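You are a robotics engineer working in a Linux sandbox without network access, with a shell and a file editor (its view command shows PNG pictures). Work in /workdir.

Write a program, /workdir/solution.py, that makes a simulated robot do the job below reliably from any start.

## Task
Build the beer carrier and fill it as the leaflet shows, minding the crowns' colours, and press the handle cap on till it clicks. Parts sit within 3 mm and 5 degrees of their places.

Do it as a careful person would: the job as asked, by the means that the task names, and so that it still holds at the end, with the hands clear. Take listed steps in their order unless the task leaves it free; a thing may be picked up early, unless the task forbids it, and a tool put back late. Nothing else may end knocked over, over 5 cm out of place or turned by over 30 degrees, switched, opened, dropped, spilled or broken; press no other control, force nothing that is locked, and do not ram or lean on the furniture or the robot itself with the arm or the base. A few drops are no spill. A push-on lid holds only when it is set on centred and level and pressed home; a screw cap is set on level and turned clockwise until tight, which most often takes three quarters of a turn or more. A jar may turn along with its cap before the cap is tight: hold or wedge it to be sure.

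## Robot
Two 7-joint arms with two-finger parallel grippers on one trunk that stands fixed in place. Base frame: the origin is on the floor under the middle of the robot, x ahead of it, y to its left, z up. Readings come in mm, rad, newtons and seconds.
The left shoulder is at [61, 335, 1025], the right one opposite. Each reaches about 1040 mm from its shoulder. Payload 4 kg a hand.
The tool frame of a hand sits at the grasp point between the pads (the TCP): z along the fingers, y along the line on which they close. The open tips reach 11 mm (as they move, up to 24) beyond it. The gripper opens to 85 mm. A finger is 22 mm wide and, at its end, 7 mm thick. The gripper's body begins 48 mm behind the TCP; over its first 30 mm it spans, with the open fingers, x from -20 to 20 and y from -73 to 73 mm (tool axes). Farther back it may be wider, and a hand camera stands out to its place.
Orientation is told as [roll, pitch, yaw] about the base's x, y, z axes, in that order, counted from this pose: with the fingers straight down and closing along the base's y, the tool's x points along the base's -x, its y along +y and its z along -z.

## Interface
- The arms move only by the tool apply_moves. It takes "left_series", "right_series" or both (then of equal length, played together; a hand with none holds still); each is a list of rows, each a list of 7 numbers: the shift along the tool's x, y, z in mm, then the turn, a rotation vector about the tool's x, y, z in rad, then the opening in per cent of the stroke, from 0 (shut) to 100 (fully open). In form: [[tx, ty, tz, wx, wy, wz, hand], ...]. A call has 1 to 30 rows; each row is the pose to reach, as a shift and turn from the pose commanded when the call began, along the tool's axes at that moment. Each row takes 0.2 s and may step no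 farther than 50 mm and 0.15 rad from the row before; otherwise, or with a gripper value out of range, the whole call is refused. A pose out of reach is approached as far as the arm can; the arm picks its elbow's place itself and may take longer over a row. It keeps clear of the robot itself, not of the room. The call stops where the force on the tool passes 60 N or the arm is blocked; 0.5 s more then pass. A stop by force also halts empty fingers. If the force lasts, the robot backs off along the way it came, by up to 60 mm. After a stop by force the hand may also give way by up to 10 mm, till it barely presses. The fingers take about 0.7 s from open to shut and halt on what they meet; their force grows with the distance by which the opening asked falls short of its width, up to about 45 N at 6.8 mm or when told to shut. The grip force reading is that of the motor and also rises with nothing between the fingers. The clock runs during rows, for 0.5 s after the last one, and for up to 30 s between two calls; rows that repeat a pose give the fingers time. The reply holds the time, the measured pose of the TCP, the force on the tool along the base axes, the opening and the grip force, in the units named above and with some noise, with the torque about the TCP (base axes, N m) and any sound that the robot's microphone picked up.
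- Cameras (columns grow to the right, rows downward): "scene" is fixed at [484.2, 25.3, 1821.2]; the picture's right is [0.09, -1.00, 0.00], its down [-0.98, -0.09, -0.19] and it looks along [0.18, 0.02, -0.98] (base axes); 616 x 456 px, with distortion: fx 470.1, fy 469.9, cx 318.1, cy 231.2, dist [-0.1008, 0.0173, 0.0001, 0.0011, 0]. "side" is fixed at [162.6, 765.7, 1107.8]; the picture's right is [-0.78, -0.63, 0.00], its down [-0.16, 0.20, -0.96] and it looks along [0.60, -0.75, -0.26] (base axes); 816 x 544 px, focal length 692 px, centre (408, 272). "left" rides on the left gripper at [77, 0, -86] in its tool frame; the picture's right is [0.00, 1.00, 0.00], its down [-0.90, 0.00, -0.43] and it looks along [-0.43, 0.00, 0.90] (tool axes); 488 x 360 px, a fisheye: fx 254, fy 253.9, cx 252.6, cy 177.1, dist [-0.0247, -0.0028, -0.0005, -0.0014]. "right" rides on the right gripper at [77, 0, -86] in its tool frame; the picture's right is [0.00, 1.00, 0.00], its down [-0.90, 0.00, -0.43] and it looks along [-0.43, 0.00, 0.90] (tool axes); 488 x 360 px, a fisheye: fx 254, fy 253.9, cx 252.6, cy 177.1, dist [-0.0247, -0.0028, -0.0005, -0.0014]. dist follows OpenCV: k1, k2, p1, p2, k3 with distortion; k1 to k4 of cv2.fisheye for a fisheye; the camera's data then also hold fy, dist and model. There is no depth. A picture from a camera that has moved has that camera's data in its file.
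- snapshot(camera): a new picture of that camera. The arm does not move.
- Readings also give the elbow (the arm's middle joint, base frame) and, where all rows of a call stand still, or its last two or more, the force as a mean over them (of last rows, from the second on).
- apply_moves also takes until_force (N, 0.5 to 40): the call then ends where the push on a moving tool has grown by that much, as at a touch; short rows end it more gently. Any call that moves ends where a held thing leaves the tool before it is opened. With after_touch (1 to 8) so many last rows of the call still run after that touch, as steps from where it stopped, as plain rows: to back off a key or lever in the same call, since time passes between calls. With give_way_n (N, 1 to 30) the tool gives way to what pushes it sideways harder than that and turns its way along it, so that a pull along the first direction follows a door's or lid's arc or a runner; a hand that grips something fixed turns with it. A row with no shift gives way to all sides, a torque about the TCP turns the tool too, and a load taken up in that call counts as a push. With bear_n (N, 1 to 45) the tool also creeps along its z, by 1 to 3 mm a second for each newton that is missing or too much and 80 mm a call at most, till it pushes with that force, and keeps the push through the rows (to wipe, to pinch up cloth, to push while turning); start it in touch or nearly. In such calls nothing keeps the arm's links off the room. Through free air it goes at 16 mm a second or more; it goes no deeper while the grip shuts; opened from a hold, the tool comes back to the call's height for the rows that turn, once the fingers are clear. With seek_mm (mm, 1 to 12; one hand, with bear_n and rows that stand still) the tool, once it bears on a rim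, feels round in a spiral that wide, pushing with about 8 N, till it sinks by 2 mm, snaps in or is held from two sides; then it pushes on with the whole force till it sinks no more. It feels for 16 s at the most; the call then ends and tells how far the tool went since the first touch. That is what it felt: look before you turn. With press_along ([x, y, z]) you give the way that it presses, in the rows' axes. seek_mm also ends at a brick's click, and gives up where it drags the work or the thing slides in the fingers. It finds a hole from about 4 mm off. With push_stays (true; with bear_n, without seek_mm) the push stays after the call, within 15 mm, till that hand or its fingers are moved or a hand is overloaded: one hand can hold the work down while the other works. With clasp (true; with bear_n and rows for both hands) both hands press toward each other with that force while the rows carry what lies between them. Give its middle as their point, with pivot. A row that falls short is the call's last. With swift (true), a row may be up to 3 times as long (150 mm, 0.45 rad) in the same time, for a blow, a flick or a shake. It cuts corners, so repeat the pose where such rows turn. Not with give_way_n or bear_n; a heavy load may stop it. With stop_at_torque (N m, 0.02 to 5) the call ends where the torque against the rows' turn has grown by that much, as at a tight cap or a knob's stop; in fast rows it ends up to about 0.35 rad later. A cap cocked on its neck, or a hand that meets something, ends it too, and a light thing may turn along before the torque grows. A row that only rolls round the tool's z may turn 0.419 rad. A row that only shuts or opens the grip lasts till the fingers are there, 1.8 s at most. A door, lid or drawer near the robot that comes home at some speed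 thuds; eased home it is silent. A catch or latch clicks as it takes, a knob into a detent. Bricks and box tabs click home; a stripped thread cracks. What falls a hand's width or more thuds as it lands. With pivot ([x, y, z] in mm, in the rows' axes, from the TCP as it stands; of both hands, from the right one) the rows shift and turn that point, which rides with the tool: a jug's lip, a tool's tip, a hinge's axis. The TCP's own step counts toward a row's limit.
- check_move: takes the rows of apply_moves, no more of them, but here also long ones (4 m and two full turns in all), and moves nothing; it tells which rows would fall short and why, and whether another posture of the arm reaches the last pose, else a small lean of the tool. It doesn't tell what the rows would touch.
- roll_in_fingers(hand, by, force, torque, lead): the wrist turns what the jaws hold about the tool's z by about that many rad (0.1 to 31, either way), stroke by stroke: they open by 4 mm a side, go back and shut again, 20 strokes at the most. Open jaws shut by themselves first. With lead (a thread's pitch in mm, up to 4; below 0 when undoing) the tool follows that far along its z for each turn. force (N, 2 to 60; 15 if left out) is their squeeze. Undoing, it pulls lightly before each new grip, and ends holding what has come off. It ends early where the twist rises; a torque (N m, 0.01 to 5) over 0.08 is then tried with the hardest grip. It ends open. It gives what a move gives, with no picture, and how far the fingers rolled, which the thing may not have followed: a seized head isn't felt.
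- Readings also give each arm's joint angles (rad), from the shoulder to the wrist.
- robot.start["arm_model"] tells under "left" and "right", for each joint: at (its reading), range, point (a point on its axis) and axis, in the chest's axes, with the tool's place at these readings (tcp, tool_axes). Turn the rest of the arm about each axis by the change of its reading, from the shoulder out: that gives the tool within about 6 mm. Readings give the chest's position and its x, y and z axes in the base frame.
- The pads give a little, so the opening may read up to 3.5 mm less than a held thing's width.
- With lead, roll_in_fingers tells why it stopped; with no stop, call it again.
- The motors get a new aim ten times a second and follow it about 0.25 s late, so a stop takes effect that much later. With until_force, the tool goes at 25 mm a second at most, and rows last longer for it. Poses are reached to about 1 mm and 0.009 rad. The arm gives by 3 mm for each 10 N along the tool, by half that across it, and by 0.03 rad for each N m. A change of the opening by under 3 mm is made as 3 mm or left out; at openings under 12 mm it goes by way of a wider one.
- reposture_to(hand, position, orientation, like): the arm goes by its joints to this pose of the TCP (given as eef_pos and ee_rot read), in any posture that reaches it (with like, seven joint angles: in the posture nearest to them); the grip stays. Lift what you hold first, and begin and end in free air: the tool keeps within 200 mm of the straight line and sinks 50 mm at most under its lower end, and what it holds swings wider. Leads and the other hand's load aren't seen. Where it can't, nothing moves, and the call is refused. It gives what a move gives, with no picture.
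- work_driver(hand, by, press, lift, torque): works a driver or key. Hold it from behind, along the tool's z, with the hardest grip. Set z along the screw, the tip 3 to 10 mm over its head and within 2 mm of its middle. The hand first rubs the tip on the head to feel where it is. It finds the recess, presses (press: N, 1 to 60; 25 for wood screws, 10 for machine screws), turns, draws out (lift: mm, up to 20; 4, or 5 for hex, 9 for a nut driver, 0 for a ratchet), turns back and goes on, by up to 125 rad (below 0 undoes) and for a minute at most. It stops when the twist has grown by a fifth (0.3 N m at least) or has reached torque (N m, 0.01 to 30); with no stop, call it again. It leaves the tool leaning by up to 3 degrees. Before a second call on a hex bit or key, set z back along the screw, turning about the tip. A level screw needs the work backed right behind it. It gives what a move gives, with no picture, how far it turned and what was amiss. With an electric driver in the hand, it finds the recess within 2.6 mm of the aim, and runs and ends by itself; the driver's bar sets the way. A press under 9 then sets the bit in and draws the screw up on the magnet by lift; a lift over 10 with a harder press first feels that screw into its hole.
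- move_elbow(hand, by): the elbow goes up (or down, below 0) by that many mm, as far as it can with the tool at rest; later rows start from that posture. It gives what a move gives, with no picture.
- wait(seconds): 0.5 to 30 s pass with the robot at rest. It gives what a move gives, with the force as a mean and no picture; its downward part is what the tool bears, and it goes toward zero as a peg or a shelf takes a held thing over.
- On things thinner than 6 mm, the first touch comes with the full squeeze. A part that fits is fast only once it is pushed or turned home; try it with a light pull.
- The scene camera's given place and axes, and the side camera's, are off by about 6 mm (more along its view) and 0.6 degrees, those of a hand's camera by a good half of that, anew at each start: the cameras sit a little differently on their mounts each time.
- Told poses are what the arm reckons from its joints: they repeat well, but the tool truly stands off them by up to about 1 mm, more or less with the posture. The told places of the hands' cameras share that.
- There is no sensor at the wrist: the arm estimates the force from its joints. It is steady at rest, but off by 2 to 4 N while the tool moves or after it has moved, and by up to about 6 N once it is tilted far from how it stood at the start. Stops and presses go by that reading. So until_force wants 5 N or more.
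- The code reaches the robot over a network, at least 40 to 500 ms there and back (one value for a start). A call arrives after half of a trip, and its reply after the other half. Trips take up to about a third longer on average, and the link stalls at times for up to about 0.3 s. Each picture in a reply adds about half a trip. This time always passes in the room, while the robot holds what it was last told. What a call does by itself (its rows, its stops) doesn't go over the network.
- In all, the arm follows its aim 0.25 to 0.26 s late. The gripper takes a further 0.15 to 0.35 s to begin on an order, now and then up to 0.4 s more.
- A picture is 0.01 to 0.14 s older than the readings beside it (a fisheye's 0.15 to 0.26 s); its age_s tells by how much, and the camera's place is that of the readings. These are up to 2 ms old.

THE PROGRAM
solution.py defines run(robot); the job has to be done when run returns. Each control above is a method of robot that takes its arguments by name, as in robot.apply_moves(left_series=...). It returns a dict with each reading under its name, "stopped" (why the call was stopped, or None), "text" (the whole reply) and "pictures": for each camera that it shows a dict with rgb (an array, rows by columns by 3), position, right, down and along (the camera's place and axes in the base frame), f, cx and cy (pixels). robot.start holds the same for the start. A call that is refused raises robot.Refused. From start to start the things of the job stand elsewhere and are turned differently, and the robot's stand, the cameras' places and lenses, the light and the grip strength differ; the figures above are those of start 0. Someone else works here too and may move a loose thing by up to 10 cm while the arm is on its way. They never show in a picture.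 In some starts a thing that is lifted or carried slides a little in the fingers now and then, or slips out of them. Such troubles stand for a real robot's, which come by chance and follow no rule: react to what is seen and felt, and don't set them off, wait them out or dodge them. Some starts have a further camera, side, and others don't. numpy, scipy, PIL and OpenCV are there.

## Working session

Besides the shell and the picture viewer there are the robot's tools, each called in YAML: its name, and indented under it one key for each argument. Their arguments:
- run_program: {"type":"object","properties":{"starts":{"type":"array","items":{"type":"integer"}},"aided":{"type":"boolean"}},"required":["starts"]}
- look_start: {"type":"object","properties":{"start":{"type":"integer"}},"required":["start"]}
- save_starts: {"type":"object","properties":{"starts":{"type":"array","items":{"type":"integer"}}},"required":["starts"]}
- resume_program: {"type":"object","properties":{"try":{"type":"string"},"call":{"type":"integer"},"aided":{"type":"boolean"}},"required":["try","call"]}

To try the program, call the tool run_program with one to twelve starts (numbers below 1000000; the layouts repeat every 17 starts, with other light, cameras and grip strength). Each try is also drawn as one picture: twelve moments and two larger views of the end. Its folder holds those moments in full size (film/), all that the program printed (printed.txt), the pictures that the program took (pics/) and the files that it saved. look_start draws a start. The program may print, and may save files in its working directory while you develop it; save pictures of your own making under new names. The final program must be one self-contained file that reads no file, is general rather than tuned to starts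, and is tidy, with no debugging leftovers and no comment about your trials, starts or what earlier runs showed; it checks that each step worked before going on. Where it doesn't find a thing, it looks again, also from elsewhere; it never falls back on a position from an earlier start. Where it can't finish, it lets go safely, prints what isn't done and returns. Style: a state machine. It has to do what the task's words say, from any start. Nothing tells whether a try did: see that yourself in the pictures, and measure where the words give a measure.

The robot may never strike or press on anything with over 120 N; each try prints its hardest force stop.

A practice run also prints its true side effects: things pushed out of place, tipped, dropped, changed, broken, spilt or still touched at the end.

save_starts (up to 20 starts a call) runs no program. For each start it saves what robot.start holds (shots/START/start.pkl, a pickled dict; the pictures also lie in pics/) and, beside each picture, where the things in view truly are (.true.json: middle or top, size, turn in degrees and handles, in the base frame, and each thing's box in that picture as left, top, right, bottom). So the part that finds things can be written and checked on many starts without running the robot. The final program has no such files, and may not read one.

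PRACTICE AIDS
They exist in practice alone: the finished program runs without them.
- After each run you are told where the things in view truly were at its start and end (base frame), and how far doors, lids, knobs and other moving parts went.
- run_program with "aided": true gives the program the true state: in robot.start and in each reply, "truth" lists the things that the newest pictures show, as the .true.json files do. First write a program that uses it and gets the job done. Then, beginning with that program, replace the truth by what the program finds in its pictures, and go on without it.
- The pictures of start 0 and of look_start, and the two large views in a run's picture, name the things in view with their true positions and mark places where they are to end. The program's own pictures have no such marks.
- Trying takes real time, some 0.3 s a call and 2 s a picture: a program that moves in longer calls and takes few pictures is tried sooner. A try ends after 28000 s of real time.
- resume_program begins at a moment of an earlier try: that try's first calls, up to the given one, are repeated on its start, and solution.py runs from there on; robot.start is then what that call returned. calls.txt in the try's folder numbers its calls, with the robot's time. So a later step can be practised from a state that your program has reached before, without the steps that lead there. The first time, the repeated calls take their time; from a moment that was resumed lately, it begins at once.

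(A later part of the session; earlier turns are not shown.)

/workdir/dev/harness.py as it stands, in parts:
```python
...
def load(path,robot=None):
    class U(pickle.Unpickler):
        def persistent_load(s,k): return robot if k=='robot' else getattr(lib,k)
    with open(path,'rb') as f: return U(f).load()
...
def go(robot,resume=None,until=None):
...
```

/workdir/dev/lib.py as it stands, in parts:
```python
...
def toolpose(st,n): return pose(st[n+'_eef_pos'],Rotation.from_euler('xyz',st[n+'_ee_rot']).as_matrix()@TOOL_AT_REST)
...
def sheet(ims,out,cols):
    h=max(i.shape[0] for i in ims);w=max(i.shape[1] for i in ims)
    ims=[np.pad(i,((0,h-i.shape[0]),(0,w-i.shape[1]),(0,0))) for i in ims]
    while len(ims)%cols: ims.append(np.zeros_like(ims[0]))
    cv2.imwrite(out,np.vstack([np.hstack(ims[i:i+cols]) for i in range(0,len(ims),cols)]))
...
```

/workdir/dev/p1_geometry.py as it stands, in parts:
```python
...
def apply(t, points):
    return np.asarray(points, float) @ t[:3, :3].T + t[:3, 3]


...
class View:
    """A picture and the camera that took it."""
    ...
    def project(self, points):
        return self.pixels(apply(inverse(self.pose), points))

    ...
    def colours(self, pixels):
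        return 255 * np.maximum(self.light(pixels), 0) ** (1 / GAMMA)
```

```bash
cd /workdir/dev; sed -n 271,520p p8_job.py; cat harness.py; cat dry.py; cat ed.py lg.sh; ls
```

```text
        for arm, grip in itertools.product([arm for arm in self.rig.arms if arm.name in step.hands], step.kind.grips):
            gap = grip.width + step.kind.slack
            for part in parts:
                for cost, _, posture in itertools.islice(arm.options(self.ways_from(part, grip), gap, [part], margin, True), 1):
                    rest = arm.options(self.ways_in(step, inverse(grip.tool)), gap, [part], margin, True, posture)
                    plans += [Plan(grip.cost + cost + more, arm, part, grip, step, margin)
                              for more, _, _ in itertools.islice(rest, 1)]
        return min(plans, key=lambda plan: plan.cost, default=None)

    def plan_regrip(self, step, parts, margin):
        """A plan that stands a part on the table behind the carrier, from where it can be taken as the step needs."""
        for y, yaw in itertools.product((0, -35, 35), (90, 65, 115)):
            stop = Step(f"{step.name}, stood on the table", step.kind, ("left", "right"), upright((140, y, 0), yaw), shift(z=25))
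            stand_in = Part(step.kind, None, self.scene.floor.pose @ stop.seat)
            plan = self.plan_for(step, [stand_in], margin) and self.plan_for(stop, parts, margin)
            if plan:
                return plan
        return None

    def choose(self):
        step = next((step for step in self.steps if step.part is None), None)
        if step is None:
            return State.FINISH
        fitted = [each.part for each in self.steps]
        parts = [part for part in self.scene.parts if part.kind is step.kind and part.colour == step.colour and part not in fitted]
        for margin in (2.5, 0.5, -1.0):
            self.plan = self.plan_for(step, parts, margin) or step.kind is PEGS and self.plan_regrip(step, parts, margin)
            if self.plan:
                return State.FETCH
        raise NoWay(f"there is no way to fit the {step.name}")

    def close_on(self, arm, grasp, width):
        """Go in round a thing and shut the fingers on it."""
        if not arm.line(grasp @ shift(z=-40), grasp, step=6, until_force=12):
            arm.line(arm.aim @ shift(z=-40))
            raise Trouble("the fingers met something on their way in")
        gap = arm.gap
        arm.open_to(0)
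        if abs(arm.gap - width) > 3.5:
            arm.open_to(gap)
            arm.line(arm.aim @ shift(z=-40))
            raise Trouble("the fingers did not shut on what they should")

    def take(self):
        arm, part, grip = self.arm, self.part, self.plan.grip
        self.close_on(arm, part.pose @ grip.tool, grip.width)
        slide = offset(np.eye(4), inverse(arm.tool) @ part.pose @ grip.tool) * (1, 0, 1, 0, 1, 0)
        part.rest_on(arm.hand, nudge(slide) @ inverse(grip.tool), IN_HAND, grip.tool)
        part.pose, arm.held, arm.width = part.expected, part, arm.gap

    def fetch(self):
        arm, part, grip = self.arm, self.part, self.plan.grip
        self.stop_pressing(arm)
        arm.open_to(grip.width + part.kind.slack)
        part.relabel(part.kind.symmetries[self.bring(arm, self.ways_from(part, grip), None, [part], self.plan.margin - 0.5)])
        views = [self.rig.view(arm)]
        self.scene.follow(views, part.anchor or part)
        if self.scene.match(views, [part]) < 0.3:
            raise Lost(part)
        self.take()
        if not arm.line(shift(z=part.kind.lift) @ arm.aim, step=8, until_force=30):
            raise Trouble(f"the {part.name} does not come up")
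        return State.CARRY

    def carry(self):
        index = self.bring(self.arm, self.ways_in(self.step, self.part.seat), margin=self.plan.margin - 1 - self.tries)
        self.part.relabel(inverse(self.part.kind.symmetries[index]))
        return State.ALIGN

    def hand_at(self, place):
        """The hand's pose that puts its part at a place in the floor's frame."""
        return self.scene.floor.pose @ place @ inverse(self.part.seat)

    def post_helper(self, target=None):
        """Bring the other hand to where it holds the floor, or where it sees the part and its seat."""
        helper, kind, floor = self.arm.other, self.step.kind, self.scene.floor
        if kind is PANELS:
            self.press_floor(helper)
        elif helper.held is None:
            self.stop_pressing(helper)
            helper.open_to(85)
            x, y, z = self.step.seat[:3, 3]
            middle, distance, azimuth, tilt = {
                "peg": ((x, y, 30), 190, 12 * np.sign(-y), 75), "bottle": ((x, y / 2, 140), 290, -30, 80),
                "handle": ((0, 90, HANDLE_Z), 190, 20, 70),
                "cross divider": ((0, y, 110), 240, 42, 70)}.get(kind.name, ((0, 0, 100), 240, 15, 75))
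            azimuth += heading(floor.pose) + (0, -20, 20)[self.tries % 3]
            with contextlib.suppress(NoWay):
                helper.travel(self.viewpoints(apply(floor.pose, target or middle), distance, azimuth, tilt), margin=15)

    def watch(self):
        """Bring the carrier and the held part up to date from both hands' pictures."""
        self.scene.follow([self.rig.view(arm) for arm in self.rig.arms], self.scene.floor, self.part)

    def align(self):
        arm, way = self.arm, self.step.way
        self.post_helper()
        for place in way[:-1]:
            if place is way[0] or place is way[-2] and self.step.kind in (LONG_DIVIDERS, BOTTLES):
                self.watch()
            if not arm.line(self.hand_at(place), step=5, until_force=10) and place is way[0]:
                raise Trouble(f"the {self.part.name} met something on its way")
        return {"end panel": State.SLIDE_ON, "handle": State.THREAD, "cap": State.PRESS_CAP}.get(self.part.name, State.LOWER)

    def short_of_seat(self):
        return apply(inverse(self.scene.floor.pose), self.part.pose[:3, 3]) - self.step.seat[:3, 3]

    def slide_on(self):
        arm, seat = self.arm, self.step.seat
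        outward = np.sign(seat[1, 3])
        arm.line(self.hand_at(shift(0, 42 * outward, -3.5) @ seat), step=1.0, until_force=8)
        height = self.short_of_seat()[2]
        if abs(height) > 2.2:
            raise Trouble("the end panel does not meet the table where it should")
        arm.line(self.hand_at(shift(0, 41 * outward, height + 0.2) @ seat))
        arm.line(self.hand_at(shift(0, -8 * outward, height + 0.2) @ seat), step=2.5, until_force=10)
        if self.short_of_seat()[1] * outward > 0:
            raise Trouble("the end panel does not slide home")
        arm.line(self.hand_at(shift(0, -1.5 * outward, height + 0.2) @ seat), step=2)
        return State.RELEASE

    def lower(self):
        self.arm.line(self.hand_at(shift(z=-3.5) @ self.step.seat), step=2.5, until_force=10)
        if self.short_of_seat()[2] > 6.0:
            raise Trouble(f"the {self.part.name} does not go down into its seat")
        return State.RELEASE

    def thread(self):
        arm, seat = self.arm, self.step.seat
        for out in (42, 0):
            arm.line(self.hand_at(shift(y=out) @ seat), step=4, until_force=9)
            if self.short_of_seat()[1] > out + 2.5:
                raise Trouble("the handle does not go through")
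            if out:
                self.post_helper((0, -80, HANDLE_Z))
                self.watch()
                arm.line(self.hand_at(shift(y=out) @ seat))
        self.step.part, self.tries = self.part, 0
        return State.CHOOSE

    def squeeze(self, overtravel):
        """Press towards the handle bit by bit till the cap snaps; tells whether it did.

        The hand on the knob makes up for its own give, and so keeps the handle still."""
        arm, backer, snaps = self.arm, self.arm.other, self.rig.snaps
        inward, held_at = self.scene.floor.pose[:3, 1], backer.tool[:3, 3]
        home = (self.hand_at(self.step.seat))[:3, 3]
        arm.line(self.hand_at(shift(y=-3) @ self.step.seat), step=1.5, until_force=8)
        for _ in range(30):
            if self.rig.snaps > snaps or abs(arm.force @ inward) > 50 or (arm.tool[:3, 3] - home) @ inward > overtravel:
                break
            give = (backer.tool[:3, 3] - held_at) @ inward
            self.rig.together({arm: shift(*2.5 * inward) @ arm.aim, backer: shift(*-(give + 0.8) * inward) @ backer.aim})
        self.rig.together({each: shift(*((each.tool - each.aim)[:3, 3] @ inward) * inward) @ each.aim for each in self.rig.arms})
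        return self.rig.snaps > snaps

    def press_cap(self):
        if self.squeeze(5.5):
            return State.RELEASE
        return self.note("the cap has not clicked", State.PUSH_CAP)

    def push_cap(self):
        """The grip was too weak for the cap: push it home with the shut fingertips."""
        arm, cap = self.arm, self.part
        arm.held = None
        arm.open_to(self.plan.grip.width + cap.kind.slack)
        arm.line(arm.aim @ shift(z=-35), step=8)
        arm.open_to(0)
        cap.seat = shift(z=tip_reach(0) + 11.5 + cap.solid.box[1, 2]) @ pose(rotation=cap.seat[:3, :3])
        arm.line(self.hand_at(shift(y=-10) @ self.step.seat), step=2, until_force=8)
        snapped = self.squeeze(6.0)
        arm.line(arm.aim @ shift(z=-25), step=8)
        cap.rest_on(self.scene.floor, self.step.seat, FITTED).put(self.scene.floor.pose @ self.step.seat)
        if not snapped:
            raise Trouble("the cap does not click")
        return State.CHECK

    def release(self):
        arm, part = self.arm, self.part
        arm.held = None
        part.rest_on(self.scene.floor, self.step.seat, FITTED)
        part.pose = part.expected
        arm.open_to(self.plan.grip.width + part.kind.slack)
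        arm.line(arm.aim @ shift(z=-45), step=8)
        return State.CHECK

    def check(self):
        """Measure the part by itself against the carrier."""
        scene, part, step = self.scene, self.part, self.step
        if self.tries:
            self.post_helper()
        views = [self.rig.view(arm) for arm in self.rig.arms]
        part.rest_on(None, scene.floor.pose @ step.seat, (3, 3, 3, 0.015, 0.015, 0.015))
        part.put(part.seat)
        try:
            scene.follow(views, scene.floor, part)
        except Lost:
            raise Trouble(f"the {step.name} does not show in its place")
        miss = offset(scene.floor.pose @ step.seat, part.pose)
        if np.linalg.norm(miss[:3]) > part.kind.leeway:
            return self.note(f"the {step.name} sits {np.linalg.norm(miss[:3]):.1f} mm off", State.REGRIP)
        if step in self.steps:
            step.part = part.rest_on(scene.floor, step.seat, STANDING if part.kind is BOTTLES else FITTED)
        else:
            part.rest_on(None, level(part.pose, scene.floor.pose @ step.seat), (2, 2, 0.3, 0.002, 0.002, 0.05))
        self.tries = 0
        return State.CHOOSE

    def regrip(self):
        """Take hold of the part again where it is, to put it in anew."""
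        self.take()
        return State.BACK_OUT

    def back_out(self):
        """Take the part back along its way, to try again."""
        way = [self.hand_at(place) for place in self.step.way]
        gaps = [min(np.linalg.norm((t - self.arm.aim)[:3, 3]) for t in [a] + stations([a, b], 1.0)) for a, b in zip(way, way[1:])]
        self.arm.line(*way[int(np.argmin(gaps))::-1], step=5, until_force=25)
        return State.ALIGN

    def finish(self):
        """Let go of the handle, with its knob against the end panel."""
        for arm, step in itertools.product(self.rig.arms, self.steps):
            if arm.held is step.part:
                arm.line(self.scene.floor.pose @ step.seat @ inverse(step.part.seat), step=1.0, until_force=10)
                arm.held = None
                step.part.rest_on(self.scene.floor, step.seat, FITTED).put(self.scene.floor.pose @ step.seat)
                arm.open_to(arm.gap + step.kind.slack)
                arm.line(arm.aim @ shift(z=-45), step=8)
        return State.INSPECT

    def inspect(self):
        """Look the carrier over from both sides, and take the hands away."""
        scene = self.scene
        for arm in self.rig.arms:
            arm.open_to(85)
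        views = [self.look(arm, apply(scene.floor.pose, (0, 40 * arm.side, 140)), 330, -28 * arm.side, 62) for arm in self.rig.arms]
        scene.follow(views, scene.floor)
        for step in self.steps:
            share, count = agreement(views, [step.part], scene.things)
            if count > 20 and share < 0.35:
                print(f"The {step.name} does not show in its place.")
        for arm in self.rig.arms:
            self.park(arm)
        return State.END


def run(robot):
    Job(robot).run()
"""Development wrapper: log to a file, checkpoints, overlays."""
import lib,time,io,traceback,sys,os
from lib import *
LOG=None
def log(*a): print(*a,file=LOG,flush=True)
class Spy:
    def __init__(s,robot,n=0): s.r=robot; s.start=robot.start; s.Refused=robot.Refused; s.n=n; s.last=robot.start; s.truth=None
    job=None
    def compare(s,truth):
        j=s.job
        if j is None or len(j.rig.things)<5 or not j.calibrated and j.state is State.SURVEY: return
        out=[]
        for t in (truth['things'] if isinstance(truth,dict) else truth):
            kind=next((k for k in ('floor','end panel','side rail','cross divider','long divider','peg','bottle','cap','handle') if k in t['name']),None)
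            mine=[p for p in j.scene.things if p.name==kind]
            if not mine or 'centre' not in t: continue
            miss=min((np.array(t['centre'])-apply(p.pose,p.solid.box.mean(0)) for p in mine),key=np.linalg.norm)
            if np.linalg.norm(miss)>(3.5 if j.calibrated else 12): out.append(f"{t['name']} at {t['centre']} off {np.round(miss)} yaw {t.get('yaw')} tilt {t.get('tilt')}")
        if out and out!=s.told: log(f'  TRUTH #{s.n}',' ; '.join(out)[:400])
        s.told=out
    told=None
    def __getattr__(s,name):
        def f(**k):
            s.n+=1
            try: r=getattr(s.r,name)(**k)
            except s.Refused as e: log(f'  #{s.n} {name} REFUSED {e}'); raise
            if r.get('truth') and name=='snapshot': s.compare(r['truth'])
            if name=='snapshot': return r
            s.last=r
            for h in [k['hand']] if 'hand' in k else [h for h in('left','right') if h+'_series' in k]:
                ex=f"rows {len(k[h+'_series'])} {np.round(k[h+'_series'][-1][:3],1)}" if name=='apply_moves' else ''
                log(f"  #{s.n} {name[:5]} {h[0]} t{r['time_s']:.0f}",np.round(r[h+'_eef_pos'],1),'F',r[h+'_wrist_force'],'M',r[h+'_moment'],'gap',round(r[h+'_finger_gap'],1),ex,{a:b for a,b in k.items() if np.isscalar(b) and a!='hand'} or '','STOP '+r['stopped'][:90] if r['stopped'] else '')
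            for l in r['text'].split('\n'):
                if l.strip() and not l.startswith(('left_','right_','time_s','chest','stopped in row')) and 'allow a turn' not in l: log('     |',l[:200])
            return r
        return f
def table():
    t={k:v for k,v in vars(lib).items() if isinstance(v,(Solid,Kind))}
    return t
class P(pickle.Pickler):
    def persistent_id(s,o):
        if isinstance(o,Spy): return 'robot'
        if isinstance(o,(Solid,Kind)):
            for k,v in s.t.items():
                if v is o: return k
def dump(o,path):
    with open(path,'wb') as f: p=P(f); p.t=table(); p.dump(o)
def load(path,robot=None):
    class U(pickle.Unpickler):
        def persistent_load(s,k): return robot if k=='robot' else getattr(lib,k)
    with open(path,'rb') as f: return U(f).load()
def slim(views):
    for v in views: v.__dict__.pop('ridges',None)
View.__getstate__=lambda s:{k:(v.astype(np.uint8) if k=='image' else v) for k,v in s.__dict__.items() if k not in('linear','ridges')}
def _set(s,d): s.__dict__.update(d); s.image=s.image.astype(np.float32); s.linear=(s.image/255)**GAMMA
View.__setstate__=_set
Solid.__getstate__=lambda s:{k:v for k,v in s.__dict__.items() if k not in('edges','skin')}
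def strip(job):
    job.rig.reading={k:v for k,v in job.rig.reading.items() if k not in('pictures',)}
def fmt(six): return f'[{six[0]:.1f} {six[1]:.1f} {six[2]:.1f} | '+' '.join(f'{np.degrees(a):.1f}' for a in six[3:])+']'
def go(robot,resume=None,until=None):
    global LOG
    LOG=open('log.txt','w'); os.makedirs('ck',exist_ok=True); os.makedirs('fit',exist_ok=True)
    spy=Spy(robot)
    if resume:
        job=load(f'/workdir/runs/{resume[0]}/ck/{resume[1]:04d}.pkl',spy); spy.n=resume[1]
        old=job.steps; job.steps=leaflet_steps()
        for a,b in zip(old,job.steps): b.part=a.part
        if job.plan and job.plan.step in old: job.plan=job.plan._replace(step=job.steps[old.index(job.plan.step)])
        fresh=Job.__new__(Job)
        try:
            robot.start.setdefault('arm_model',pickle.load(open('/workdir/shots/0/start.pkl','rb'))['arm_model'])
            Job.__init__(fresh,spy)
            for o,n in((job,fresh),(job.scene,fresh.scene),(job.rig,fresh.rig),(job.rig.left,fresh.rig.left),(job.rig.right,fresh.rig.right)):
                for k,v in vars(n).items(): vars(o).setdefault(k,v)
        except Exception as e: log('no defaults',e)
    else: job=Job(spy)
    spy.job=job
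    follow=Scene.follow; count=[0]
    def spy_follow(sc,views,*bases,**k):
        count[0]+=1; tag=f'{spy.n:04d}_{count[0]}'; strip(job); dump((sc,views,bases,k),f'fit/{tag}.pkl'); before=[b.pose for b in bases]; t=time.process_time()
        try: return follow(sc,views,*bases,**k)
        finally:
            log(f'  FIT {tag}',' ; '.join(f'{b.name} moved {fmt(offset(p@b.pivot,b.pose@b.pivot))} '+' '.join('%.2f/%d'%agreement([v],b.family,sc.things) for v in views) for b,p in zip(bases,before)),f'cpu {time.process_time()-t:.1f}')
    Scene.follow=spy_follow
    short=Job.short_of_seat
    def spy_short(s): r=short(s); log('  short',r); return r
    Job.short_of_seat=spy_short
    lib.print=lambda *a:(log('PRINT',*a),print(*a))
    try:
        while job.state is not State.END:
            strip(job); dump(job,f'ck/{spy.n:04d}.pkl') if not os.path.exists(f'ck/{spy.n:04d}.pkl') else None
            if until and until(job): break
            st=job.state; log(f'== {st.value} @{spy.n} t{spy.last["time_s"]:.0f}',job.plan.step.name if job.plan and st is not State.CHOOSE else '')
            job.advance()
            if st is State.CHOOSE and job.state is State.FETCH and job.plan: log('  plan',job.step.name,job.arm.name,'part',job.scene.parts.index(job.part),'grip',[g is job.plan.grip for g in job.part.kind.grips].index(True),f'cost {job.plan.cost:.1f}')
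            if st is State.CALIBRATE: log('  mounts',*[fmt(offset(np.eye(4),m)) for m in job.rig.mounts.values()],'floor',show(job.scene.floor.pose))
            if st is State.INSPECT: log('  final',' '.join(f'{s.kind.name[:3]}{np.round((inverse(job.scene.floor.pose)@s.part.pose)[:3,3]-s.seat[:3,3],1)}' for s in job.steps))
            if st is State.CHECK: log('  placed',job.step.name,fmt(offset(job.scene.floor.pose@job.step.seat,job.part.pose)),'floor',show(job.scene.floor.pose))
    except Exception:
        log(traceback.format_exc()); print(traceback.format_exc()[-600:])
    print('done',sum(s.part is not None for s in job.steps),'of',len(job.steps))
    return job
"""Plans the whole job on the kinematic stand-in, with perfect vision."""
import lib,sys,time
from lib import *
from fake import Fake
LAY=pickle.load(open('/workdir/dev/layouts.pkl','rb'))
class F(Fake):
    t=0; verbose=False
    def put(s,h,q): r=Fake.put(s,h,q); r['stopped']=None; return r
    def reposture_to(s,hand,position,orientation,like):
        d=np.abs(np.array(s.st[hand+'_joint angles'])-like).max(); s.t+=1+2.4*d; s.n+=1; s.far=max(s.far,d)
        return Fake.reposture_to(s,hand,position,orientation,like)
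    def apply_moves(s,**k):
        j=s.job
        if j.pressing and len(k.get(j.pressing.name+'_series',[]))==6: k={**k,j.pressing.name+'_series':k[j.pressing.name+'_series'][:3]}
        r=Fake.apply_moves(s,**k)
        for h in('left','right'):
            if h+'_series' in k:
                if k[h+'_series'][-1][6]==0:
                    A=getattr(j.rig,h); r[h+'_finger_gap']=A.width if A.held else 30 if j.state is State.SET_FLOOR else j.plan.grip.width if A is j.arm else 0
        r['text']='heard: snap'; return r
    def floor_touch(s): pass
_travel=Arm.travel
def travel(s,ways,gap=None,spare=(),margin=2.,thorough=True):
    try: return _travel(s,ways,gap,spare,margin,thorough)
    except NoWay:
        if thorough: print('   NOWAY',s.name,'now',round(s.clearance(s.posture[None]),1),why(s,ways,gap,spare,margin))
        raise
Arm.travel=travel
VERB=len(sys.argv)>1 and sys.argv[1]=='v'
def dry(n,verbose):
    f=F(n); f.n=0; f.far=0; j=f.job=Job(f); sc=j.scene
    poses=dict(zip((sc.floor,sc.rack,sc.mat),LAY[n]))
    def find(view,base,*a): base.rest_on(None,base.pose,LOOSE); base.put(poses[base]); return True
    sc.find=find; sc.follow=lambda *a:None; sc.match=lambda *a:1; sc.calibrate=sc.settle=sc.adopt=lambda *v:None
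    bs=[p for p in sc.parts if p.kind is BOTTLES]; sc.crown_colour=lambda v,b:['black','yellow','red','yellow','red','black'][bs.index(b)]
    j.short_of_seat=lambda:np.zeros(3)
    f.pressed=lambda:None
    t0=time.time(); line=''
    while j.state is not State.END:
        st=j.state; t=time.time(); ft=f.t; f.n=0; f.far=0; j.advance()
        if st is State.CHOOSE and j.state is State.FETCH:
            if verbose: print(line)
            line=f'{j.step.name[:26]:26} {j.arm.name[0]} part{sc.parts.index(j.part)} grip{[g is j.plan.grip for g in j.part.kind.grips].index(True)} cost {j.plan.cost:.1f} |'
        if f.n or time.time()-t>1: line+=f' {st.value} {f.n}x {f.t-ft:.0f}s cpu{time.time()-t:.1f}'
    print(line); print('start',n,'done',sum(s.part is not None for s in j.steps),'of',len(j.steps),f'transit {f.t:.0f}s cpu {time.time()-t0:.0f}s calls {f.calls}')
if __name__=='__main__':
    for n in sys.argv[2:]: dry(int(n),sys.argv[1]=='v')
def sub(path,a,b,n=1):
    s=open(path).read(); assert s.count(a)>=1,(path,a); open(path,'w').write(s.replace(a,b,n))
def between(path,a,b,new):
    s=open(path).read(); i=s.index(a); j=s.index(b,i) if b else len(s); open(path,'w').write(s[:i]+new+s[j:])
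#!/bin/bash
# lg.sh run : troubles and last state of each start
for d in /workdir/runs/$1*; do echo "--- $(basename $d): $(grep -c '^  placed' $d/log.txt) placed; $(grep '^==' $d/log.txt | tail -1)"; grep -E "PRINT|TRUTH|Traceback|Error|REFUSED|^     \|" $d/log.txt | cut -c1-${2:-200} | awk '!s[$0]++' | head -${3:-14}; done
__pycache__
dry.py
ed.py
ex.py
ex2.py
ex3.py
fake.py
fc.py
fn.py
fv.py
geo.py
harness.py
kin.py
layouts.pkl
lg.sh
lib.py
lm.py
log.pkl
m1.py
m2.py
m3.py
m4.py
m5.py
m6.py
m7.py
m8.py
mont.py
mounts0.pkl
mounts5.pkl
old
ortho.py
p0_head.py
p1_geometry.py
p2_solids.py
p3_models.py
p4_fitting.py
p5_arms.py
p6_kit.py
p7_scene.py
p8_job.py
pfit.py
slides.py
t1.py
t10.py
t11.py
t12.pkl
t12.py
t12b.py
t13.py
t2.py
t3.py
t4.py
t5.py
t6.py
t7.py
t8.py
t9.py
```

View /workdir/start0/pics/000_scene.png

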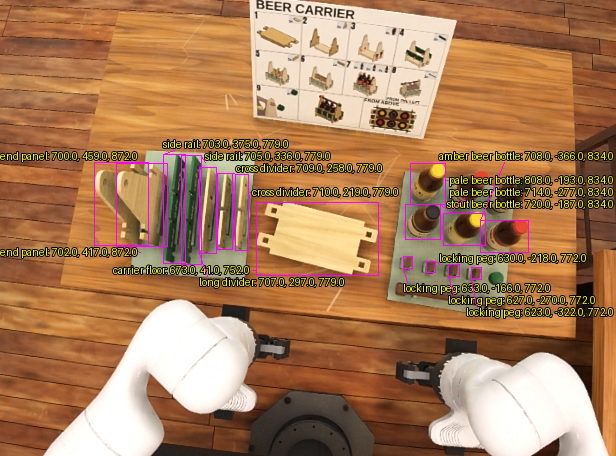

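```bash
cd /workdir/dev; cat lib.py fake.py t7.py t13.py t12.py; ls /workdir/runs /workdir/runs/009_start0 | head -80
```

```text
import glob,os
_d=os.path.dirname(os.path.abspath(__file__))
for _f in sorted(glob.glob(_d+'/p[0-9]_*.py')):
    exec(compile(open(_f).read(),_f,'exec'))
import pickle,json
np.set_printoptions(precision=2,suppress=True,linewidth=170)
def toolpose(st,n): return pose(st[n+'_eef_pos'],Rotation.from_euler('xyz',st[n+'_ee_rot']).as_matrix()@TOOL_AT_REST)
def logview(d,mounts=None):
    v=View(d['cam'],d,None if mounts is None else mounts.get(d['cam']))
    v.hands=[Thing(n,gripper_solid(round(d["state"][n+"_finger_gap"])),toolpose(d['state'],n)) for n in('left','right')]
    return v
def pngview(path,mounts=None):
    d=json.load(open(path[:-4]+'.json')); d['rgb']=cv2.imread(path)[...,::-1].copy()
    n=path[:-4].split('_')[-1]; v=View(n,d,None if mounts is None else mounts.get(n))
    if n in('left','right'):
        M=pose([77,0,-86],Rotation.from_matrix(np.array([[0,1,0],[-.9023,0,-.431],[-.431,0,.9023]]).T).as_matrix())
        v.hands=[Thing(n,gripper_solid(85,2.5),v.told@inverse(M))]
    return v
def draw(view,things,scenery,scale=2,width=.9,label=''):
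    im=cv2.resize(np.clip(view.image,0,255).astype(np.uint8)[...,::-1],None,fx=scale,fy=scale,interpolation=cv2.INTER_CUBIC)
    for m in matches_of([view],things,scenery):
        m.read_profiles(4)
        miss,w=m.nearest(np.zeros(m.count),width)
        for p,ww,o in zip(m.pixels,w,m.outline):
            c=tuple(int(round(x*8)) for x in (p+.5)*scale-.5)
            cv2.circle(im,c,8,((255,0,0) if o else (255,255,0)) if ww>.25 else ((0,0,255) if o else (255,0,255)),-1,cv2.LINE_AA,3)
    cv2.putText(im,label,(5,18),0,.6,(0,255,255),2)
    return im
def sheet(ims,out,cols):
    h=max(i.shape[0] for i in ims);w=max(i.shape[1] for i in ims)
    ims=[np.pad(i,((0,h-i.shape[0]),(0,w-i.shape[1]),(0,0))) for i in ims]
    while len(ims)%cols: ims.append(np.zeros_like(ims[0]))
    cv2.imwrite(out,np.vstack([np.hstack(ims[i:i+cols]) for i in range(0,len(ims),cols)]))
def show(t): 
    return f"{t[:3,3]} rpy {Rotation.from_matrix(t[:3,:3]).as_euler('xyz',degrees=True)}"
def ortho(view,T,xr,yr,ppm=5,grid=10,plane='xz',at=0):
    xs=np.arange(xr[0],xr[1],1/ppm); ys=np.arange(yr[1],yr[0],-1/ppm)
    X,Y=np.meshgrid(xs,ys); Z=X*0+at
    P=np.stack({'xz':[X,Z,Y],'xy':[X,Y,Z],'yz':[Z,X,Y]}[plane],-1)
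    im=np.ascontiguousarray(np.clip(view.colours(view.project(apply(T,P))),0,255).astype(np.uint8)[...,::-1])
    if grid:
        for x in np.arange(np.ceil(xr[0]/grid)*grid,xr[1],grid):
            for y in np.arange(np.ceil(yr[0]/grid)*grid,yr[1],grid):
                c=(int(round((x-xr[0])*ppm)),int(round((yr[1]-y)*ppm)))
                cv2.circle(im,c,1,(255,255,0) if x*y else (0,0,255),-1)
            cv2.putText(im,str(int(x)),(int((x-xr[0])*ppm)-10,12),0,.35,(0,255,255),1)
        for y in np.arange(np.ceil(yr[0]/grid)*grid,yr[1],grid): cv2.putText(im,str(int(y)),(0,int((yr[1]-y)*ppm)+4),0,.35,(0,255,255),1)
    return im
def why(arm,ways,gap=None,spare=(),margin=2.0,top=12):
    things=arm.obstacles(spare); hand=gripper_balls(round(arm.gap if gap is None else gap)); out=[]
    for i,(c,poses) in enumerate(ways):
        if not all(arm.kinematics.spans(t) for t in poses): out.append(f'{i}:span'); continue
        path=np.array([poses[0]]+stations(poses,12.)); b=placed(hand,path)
        r,n=min((t.clearance(b),t.name) for t in things)
        if r<margin: out.append(f'{i}:hand-{n} {r:.1f}'); continue
        qs=arm.kinematics.postures(poses[0])[0]; best=None
        for q in qs:
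            p=arm.follow(q,path)
            if p is None: continue
            b=arm.balls(p,gap,path); r2,n2=min([(t.clearance(b),t.name) for t in things]+[(arm.apart(b),'other')])
            if best is None or r2>best[0]: best=(r2,n2)
        out.append(f'{i}:ik({len(qs)})' if best is None else f'{i}:OK {best[0]:.0f} {best[1]}' if best[0]>=margin else f'{i}:arm-{best[1]} {best[0]:.0f}')
    if len(out)>top: out=[o for o in out if 'OK' in o][:top]+[o for o in out if 'OK' not in o and 'span' not in o][:top]
    return ' | '.join(out)
"""Kinematic stand-in for the robot, to check plans without the simulator."""
from lib import *
class Fake:
    class Refused(Exception): pass
    def __init__(s,n):
        s.start=pickle.load(open(f'/workdir/shots/{n}/start.pkl','rb')); s.st=dict(s.start)
        s.start['truth']=json.load(open(f'/workdir/shots/{n}/pics/000_scene.true.json'))['things']
        s.K={h:Kinematics(s.start,h) for h in('left','right')}; s.calls=0
    def put(s,h,q):
        T=s.K[h].forward(q[None])[0][0]; s.st=dict(s.st); s.calls+=1
        s.st[h+'_joint angles']=q.tolist(); s.st[h+'_eef_pos']=T[:3,3].tolist()
        s.st[h+'_ee_rot']=Rotation.from_matrix(T[:3,:3]@TOOL_AT_REST).as_euler('xyz').tolist(); return s.st
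    def reposture_to(s,hand,position,orientation,like):
        T=pose(position,Rotation.from_euler('xyz',orientation).as_matrix()@TOOL_AT_REST)
        return s.put(hand,s.K[hand].reach(np.array([like]),T)[0][0])
    def apply_moves(s,left_series=None,right_series=None,**k):
        for h,rows in(('left',left_series),('right',right_series)):
            if rows:
                T=toolpose(s.st,h); q=np.array([s.st[h+'_joint angles']])
                for r in rows:
                    q,ok=s.K[h].reach(q,T@nudge(np.array(r[:6])),5)
                    if not ok[0]: print('FAKE: row not reached',h,q)
                s.put(h,q[0]); s.st[h+'_finger_gap']=max(rows[-1][6]*.85,6)
        return s.st
    def wait(s,seconds): return s.st
    def snapshot(s,camera):
        return {'pictures':{camera:s.start['pictures'][camera]},'truth':s.start['truth']}
"""survey + progressive calibration replayed on a run's pictures"""
import sys,glob
from harness import *
from fake import Fake
for run in sys.argv[1:]:
    d=f'/workdir/runs/{run}'; t0=time.time()
    j=Job(Fake(0)); sc=j.scene
    pics=sorted(glob.glob(d+'/pics/*_left.png')+glob.glob(d+'/pics/*_right.png'))
    fs=sorted(glob.glob(d+'/fit/*.pkl')); cal=[load(f) for f in fs[2:10]]
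    pre=[p for p in pics if int(os.path.basename(p)[:3])>0]
    sv={n:pngview([p for p in pre if n in os.path.basename(p)][0]) for n in('left','right')}
    j.overview=lambda arm:sv[arm.name]
    j.survey(); M=lambda:' '.join(fmt(offset(np.eye(4),m)) for m in j.rig.mounts.values())
    print(run,'survey',M(),[round(sc.match(list(sv.values()),b.family),2) for b in(sc.rack,sc.mat,sc.floor)],f'{time.time()-t0:.0f}s')
    sc.floor.put(cal[0][0].floor.pose); vs=iter([c[1][0] for c in cal]); sh=[]
    def look(arm,*a):
        v=next(vs); v.mount=j.rig.mounts[v.name]; v.pose=v.told@v.mount; sh.append(v); return v
    j.look=look
    for a in j.rig.arms: a.open_to=lambda g:None
    try: j.calibrate()
    except Trouble as e: print(e)
    print('   calib',M(),[round(sc.match([v],[sc.floor]),2) for v in sh],[round(sc.match(sh,b.family),2) for b in(sc.rack,sc.mat)],f'{time.time()-t0:.0f}s')
    print('   riders',' '.join(f'{p.name[:3]}{np.round(p.seat[:2,3],1)}' for p in sc.parts if p.anchor is sc.mat))
"""Bundle adjustment over many views of a run; where do the finger strips lie then?"""
import glob,sys,multiprocessing as mp,lib
from harness import *
def strips(v,mount,name):
    hand=v.hands[name=='right'].pose; v.pose=v.told@mount; out=[]
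    y,z=np.meshgrid(np.arange(40,54,.1),np.arange(16,-34,-.1))
    for s in(-1,1):
        im=v.light(v.project(apply(hand,np.stack([np.full_like(y,11.),s*y,z],-1)))).mean(-1)
        p=im[200:350].mean(0); d=np.gradient(cv2.GaussianBlur(p[None],(0,0),3)[0]); a,b=d.argmax(),d.argmin()
        q=im[:,a+12:b-12].mean(1); e=np.gradient(cv2.GaussianBlur(q[None],(0,0),3)[0])
        out.append((s*(40+(a+b)/20),16-(e[350:].argmin()+350)/10,(b-a)/10,(e[350:].argmin()+350-e[:150].argmax())/10))
    (y0,z0,w0,l0),(y1,z1,w1,l1)=out
    return np.round([(y0+y1)/2,(y1-y0)/2,(z0+z1)/2,(w0+w1)/2,l0,l1],1)
def one(run):
    fs=sorted(glob.glob(run+'/fit/*.pkl')); data=[load(f) for f in fs[:32]]
    ck=sorted(glob.glob(run+'/ck/*.pkl')); sc=data[11][0]; views=[];seen={}
    names=lambda s:[s.floor,s.rack,s.mat]+s.parts
    for i,(s,vs,b,k) in enumerate(data[2:],2):
        for v in vs:
            v.scenery=s.things
            v.use=[t for t,u in zip(names(sc),names(s)) if (t is sc.floor and i<11) or t in(sc.rack,sc.mat) or (u.anchor in(s.rack,s.mat) and t.anchor is not None)]
            v.block=[u for t,u in zip(names(sc),names(s)) if t not in v.use]
            v.mount=sc.rig.mounts[v.name]; v.pose=v.told@v.mount; views.append(v)
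    lib.matches_of=lambda vs,ts,scn:[m for m in(EdgeMatch(v,t,v.use+v.block) for v in vs for t in v.use) if m.count>=4]
    old={n:m.copy() for n,m in sc.rig.mounts.items()}; z0=[t.pose[2,3] for t in(sc.floor,sc.rack,sc.mat)]
    for t in(sc.floor,sc.rack,sc.mat): t.play=np.array((20,20,2,.003,.003,.2))
    for _ in range(2): refine(views,sc.things,sc.things,(.6,.6,.6,.0015,.0015,.0015),sc.rig.mounts)
    out=run[-11:]+' z '+str(np.round(z0,1))+str(np.round([t.pose[2,3] for t in(sc.floor,sc.rack,sc.mat)],1))
    for n in old:
        v=next(v for v in views if v.name==n)
        out+=f'\n   {n:5} gap {sc.rig.reading[n+"_finger_gap"]} {strips(v,sc.rig.mounts[n],n)}'
    return out
if __name__=='__main__':
    with mp.Pool(2) as p: print('\n'.join(p.map(one,[r for r in sorted(glob.glob('/workdir/runs/009_*')) if '23' not in r],1)))
"""Score variants for in-hand hypotheses: margins of wrong candidates over the true one."""
import glob,re,sys,pickle,multiprocessing as mp
from harness import *
def cases():
    out=[]
    for d in sorted(glob.glob('/workdir/runs/00[89]*')):
        st='';first=False
        for l in open(d+'/log.txt'):
            if l.startswith('=='):
                first=st=='carry' and l.split()[1]=='align'; st=l.split()[1]
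            if l.startswith('  FIT') and first and ' ; ' in l:
                out.append(d+'/fit/'+l.split()[1]+'.pkl'); first=False
    return out
def scores(views,thing,scenery):
    r=np.zeros(6)
    for m in matches_of(views,[thing],scenery):
        m.read_profiles(7); w=m.nearest(np.zeros(m.count),0.7)[1]
        r[0]+=w.sum()-.4*m.count; r[5]+=m.count
        s0=m.strength
        for j,half in((1,9),(2,6),(3,4)):
            l2=81*s0/np.maximum(1-s0,1e-6); m.strength=l2/(l2+half**2)
            w=m.nearest(np.zeros(m.count),0.7)[1]
            c=np.mean([m.nearest(np.full(m.count,o),0.7)[1] for o in(-5.5,-4.5,-3.5,-2.5,2.5,3.5,4.5,5.5)],0)
            r[j]+=(w-c-.12).sum()
        m.strength=s0
        w=m.nearest(np.zeros(m.count),0.7)[1]
        r[4]+=((w-.2)*np.where(m.outline,1,.5)).sum()
    return r
def one(f):
    sc,views,bases,k=load(f); floor,part=bases; sc.view_play=VIEW_PLAY
    sc.fit(views,[floor],(6.,)); P=part.pose; part.put(P); sc.settle(views,[part]); P0=part.pose
    true=scores(views,part,sc.things); down=np.array([0,0,-1.]); wrong=[]
    lever=np.clip(0.3*np.linalg.norm(np.diff(part.solid.box,axis=0)),30,140)
    for d in(-16,-8,0,8,16,24):
        part.put(shift(*down*d)@P)
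        for place in [part.pose]+search(views,part,sc.things,(4,0,5,0,.14,0),2):
            part.put(place); sc.settle(views,[part])
            e=np.linalg.norm(apply(part.pose,part.solid.box)-apply(P0,part.solid.box),axis=1).max()
            if e>3.5: wrong.append((d,e,scores(views,part,sc.things)))
    return f,part.name,np.linalg.norm((P0-P)[:3,3]),true,wrong
if __name__=='__main__':
    with mp.Pool(2) as p: R=p.map(one,cases())
    pickle.dump(R,open('t12.pkl','wb'))
/workdir/runs:
002_start0
003_start0
004_start0
005_start0
006_start0
006_start1
006_start10
006_start12
006_start2
006_start3
006_start4
006_start5
006_start6
006_start7
006_start8
006_start9
007_start0
007_start2
007_start5
007_start9
008_start0
008_start2
008_start5
008_start9
009_start0
009_start18
009_start20
009_start21
009_start23
009_start24
009_start5
009_start9
010_start0

/workdir/runs/009_start0:
calls.txt
ck
film
film.png
fit
log.txt
pics
printed.txt
solution.py
```

```bash
cd /workdir/dev; cat > /workdir/solution.py <<'E'
import sys; sys.path.insert(0,'/workdir/dev')
import harness
def run(robot): harness.go(robot)
E
cat > t14.py <<'E'
from lib import *
ims=[]
for n in range(12):
    st=pickle.load(open(f'/workdir/shots/{n}/start.pkl','rb'))
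    for h in('left','right'):
        v=View(h,st['pictures'][h]); hand=toolpose(st,h)
        y,z=np.meshgrid(np.arange(32,62,.25),np.arange(22,-42,-.25))
        im=v.colours(v.project(apply(hand,np.stack([np.full_like(y,11.),y*(1 if h=='left' else -1),z],-1))))
        ims.append(np.ascontiguousarray(np.clip(im*1.3,0,255).astype(np.uint8)[...,::-1]))
sheet(ims,'/workdir/v/a.png',12)
E
OMP_NUM_THREADS=1 python t14.py; ls /workdir/shots
```

```text
0
1
10
11
12
13
14
15
16
2
3
4
5
6
7
8
9
```

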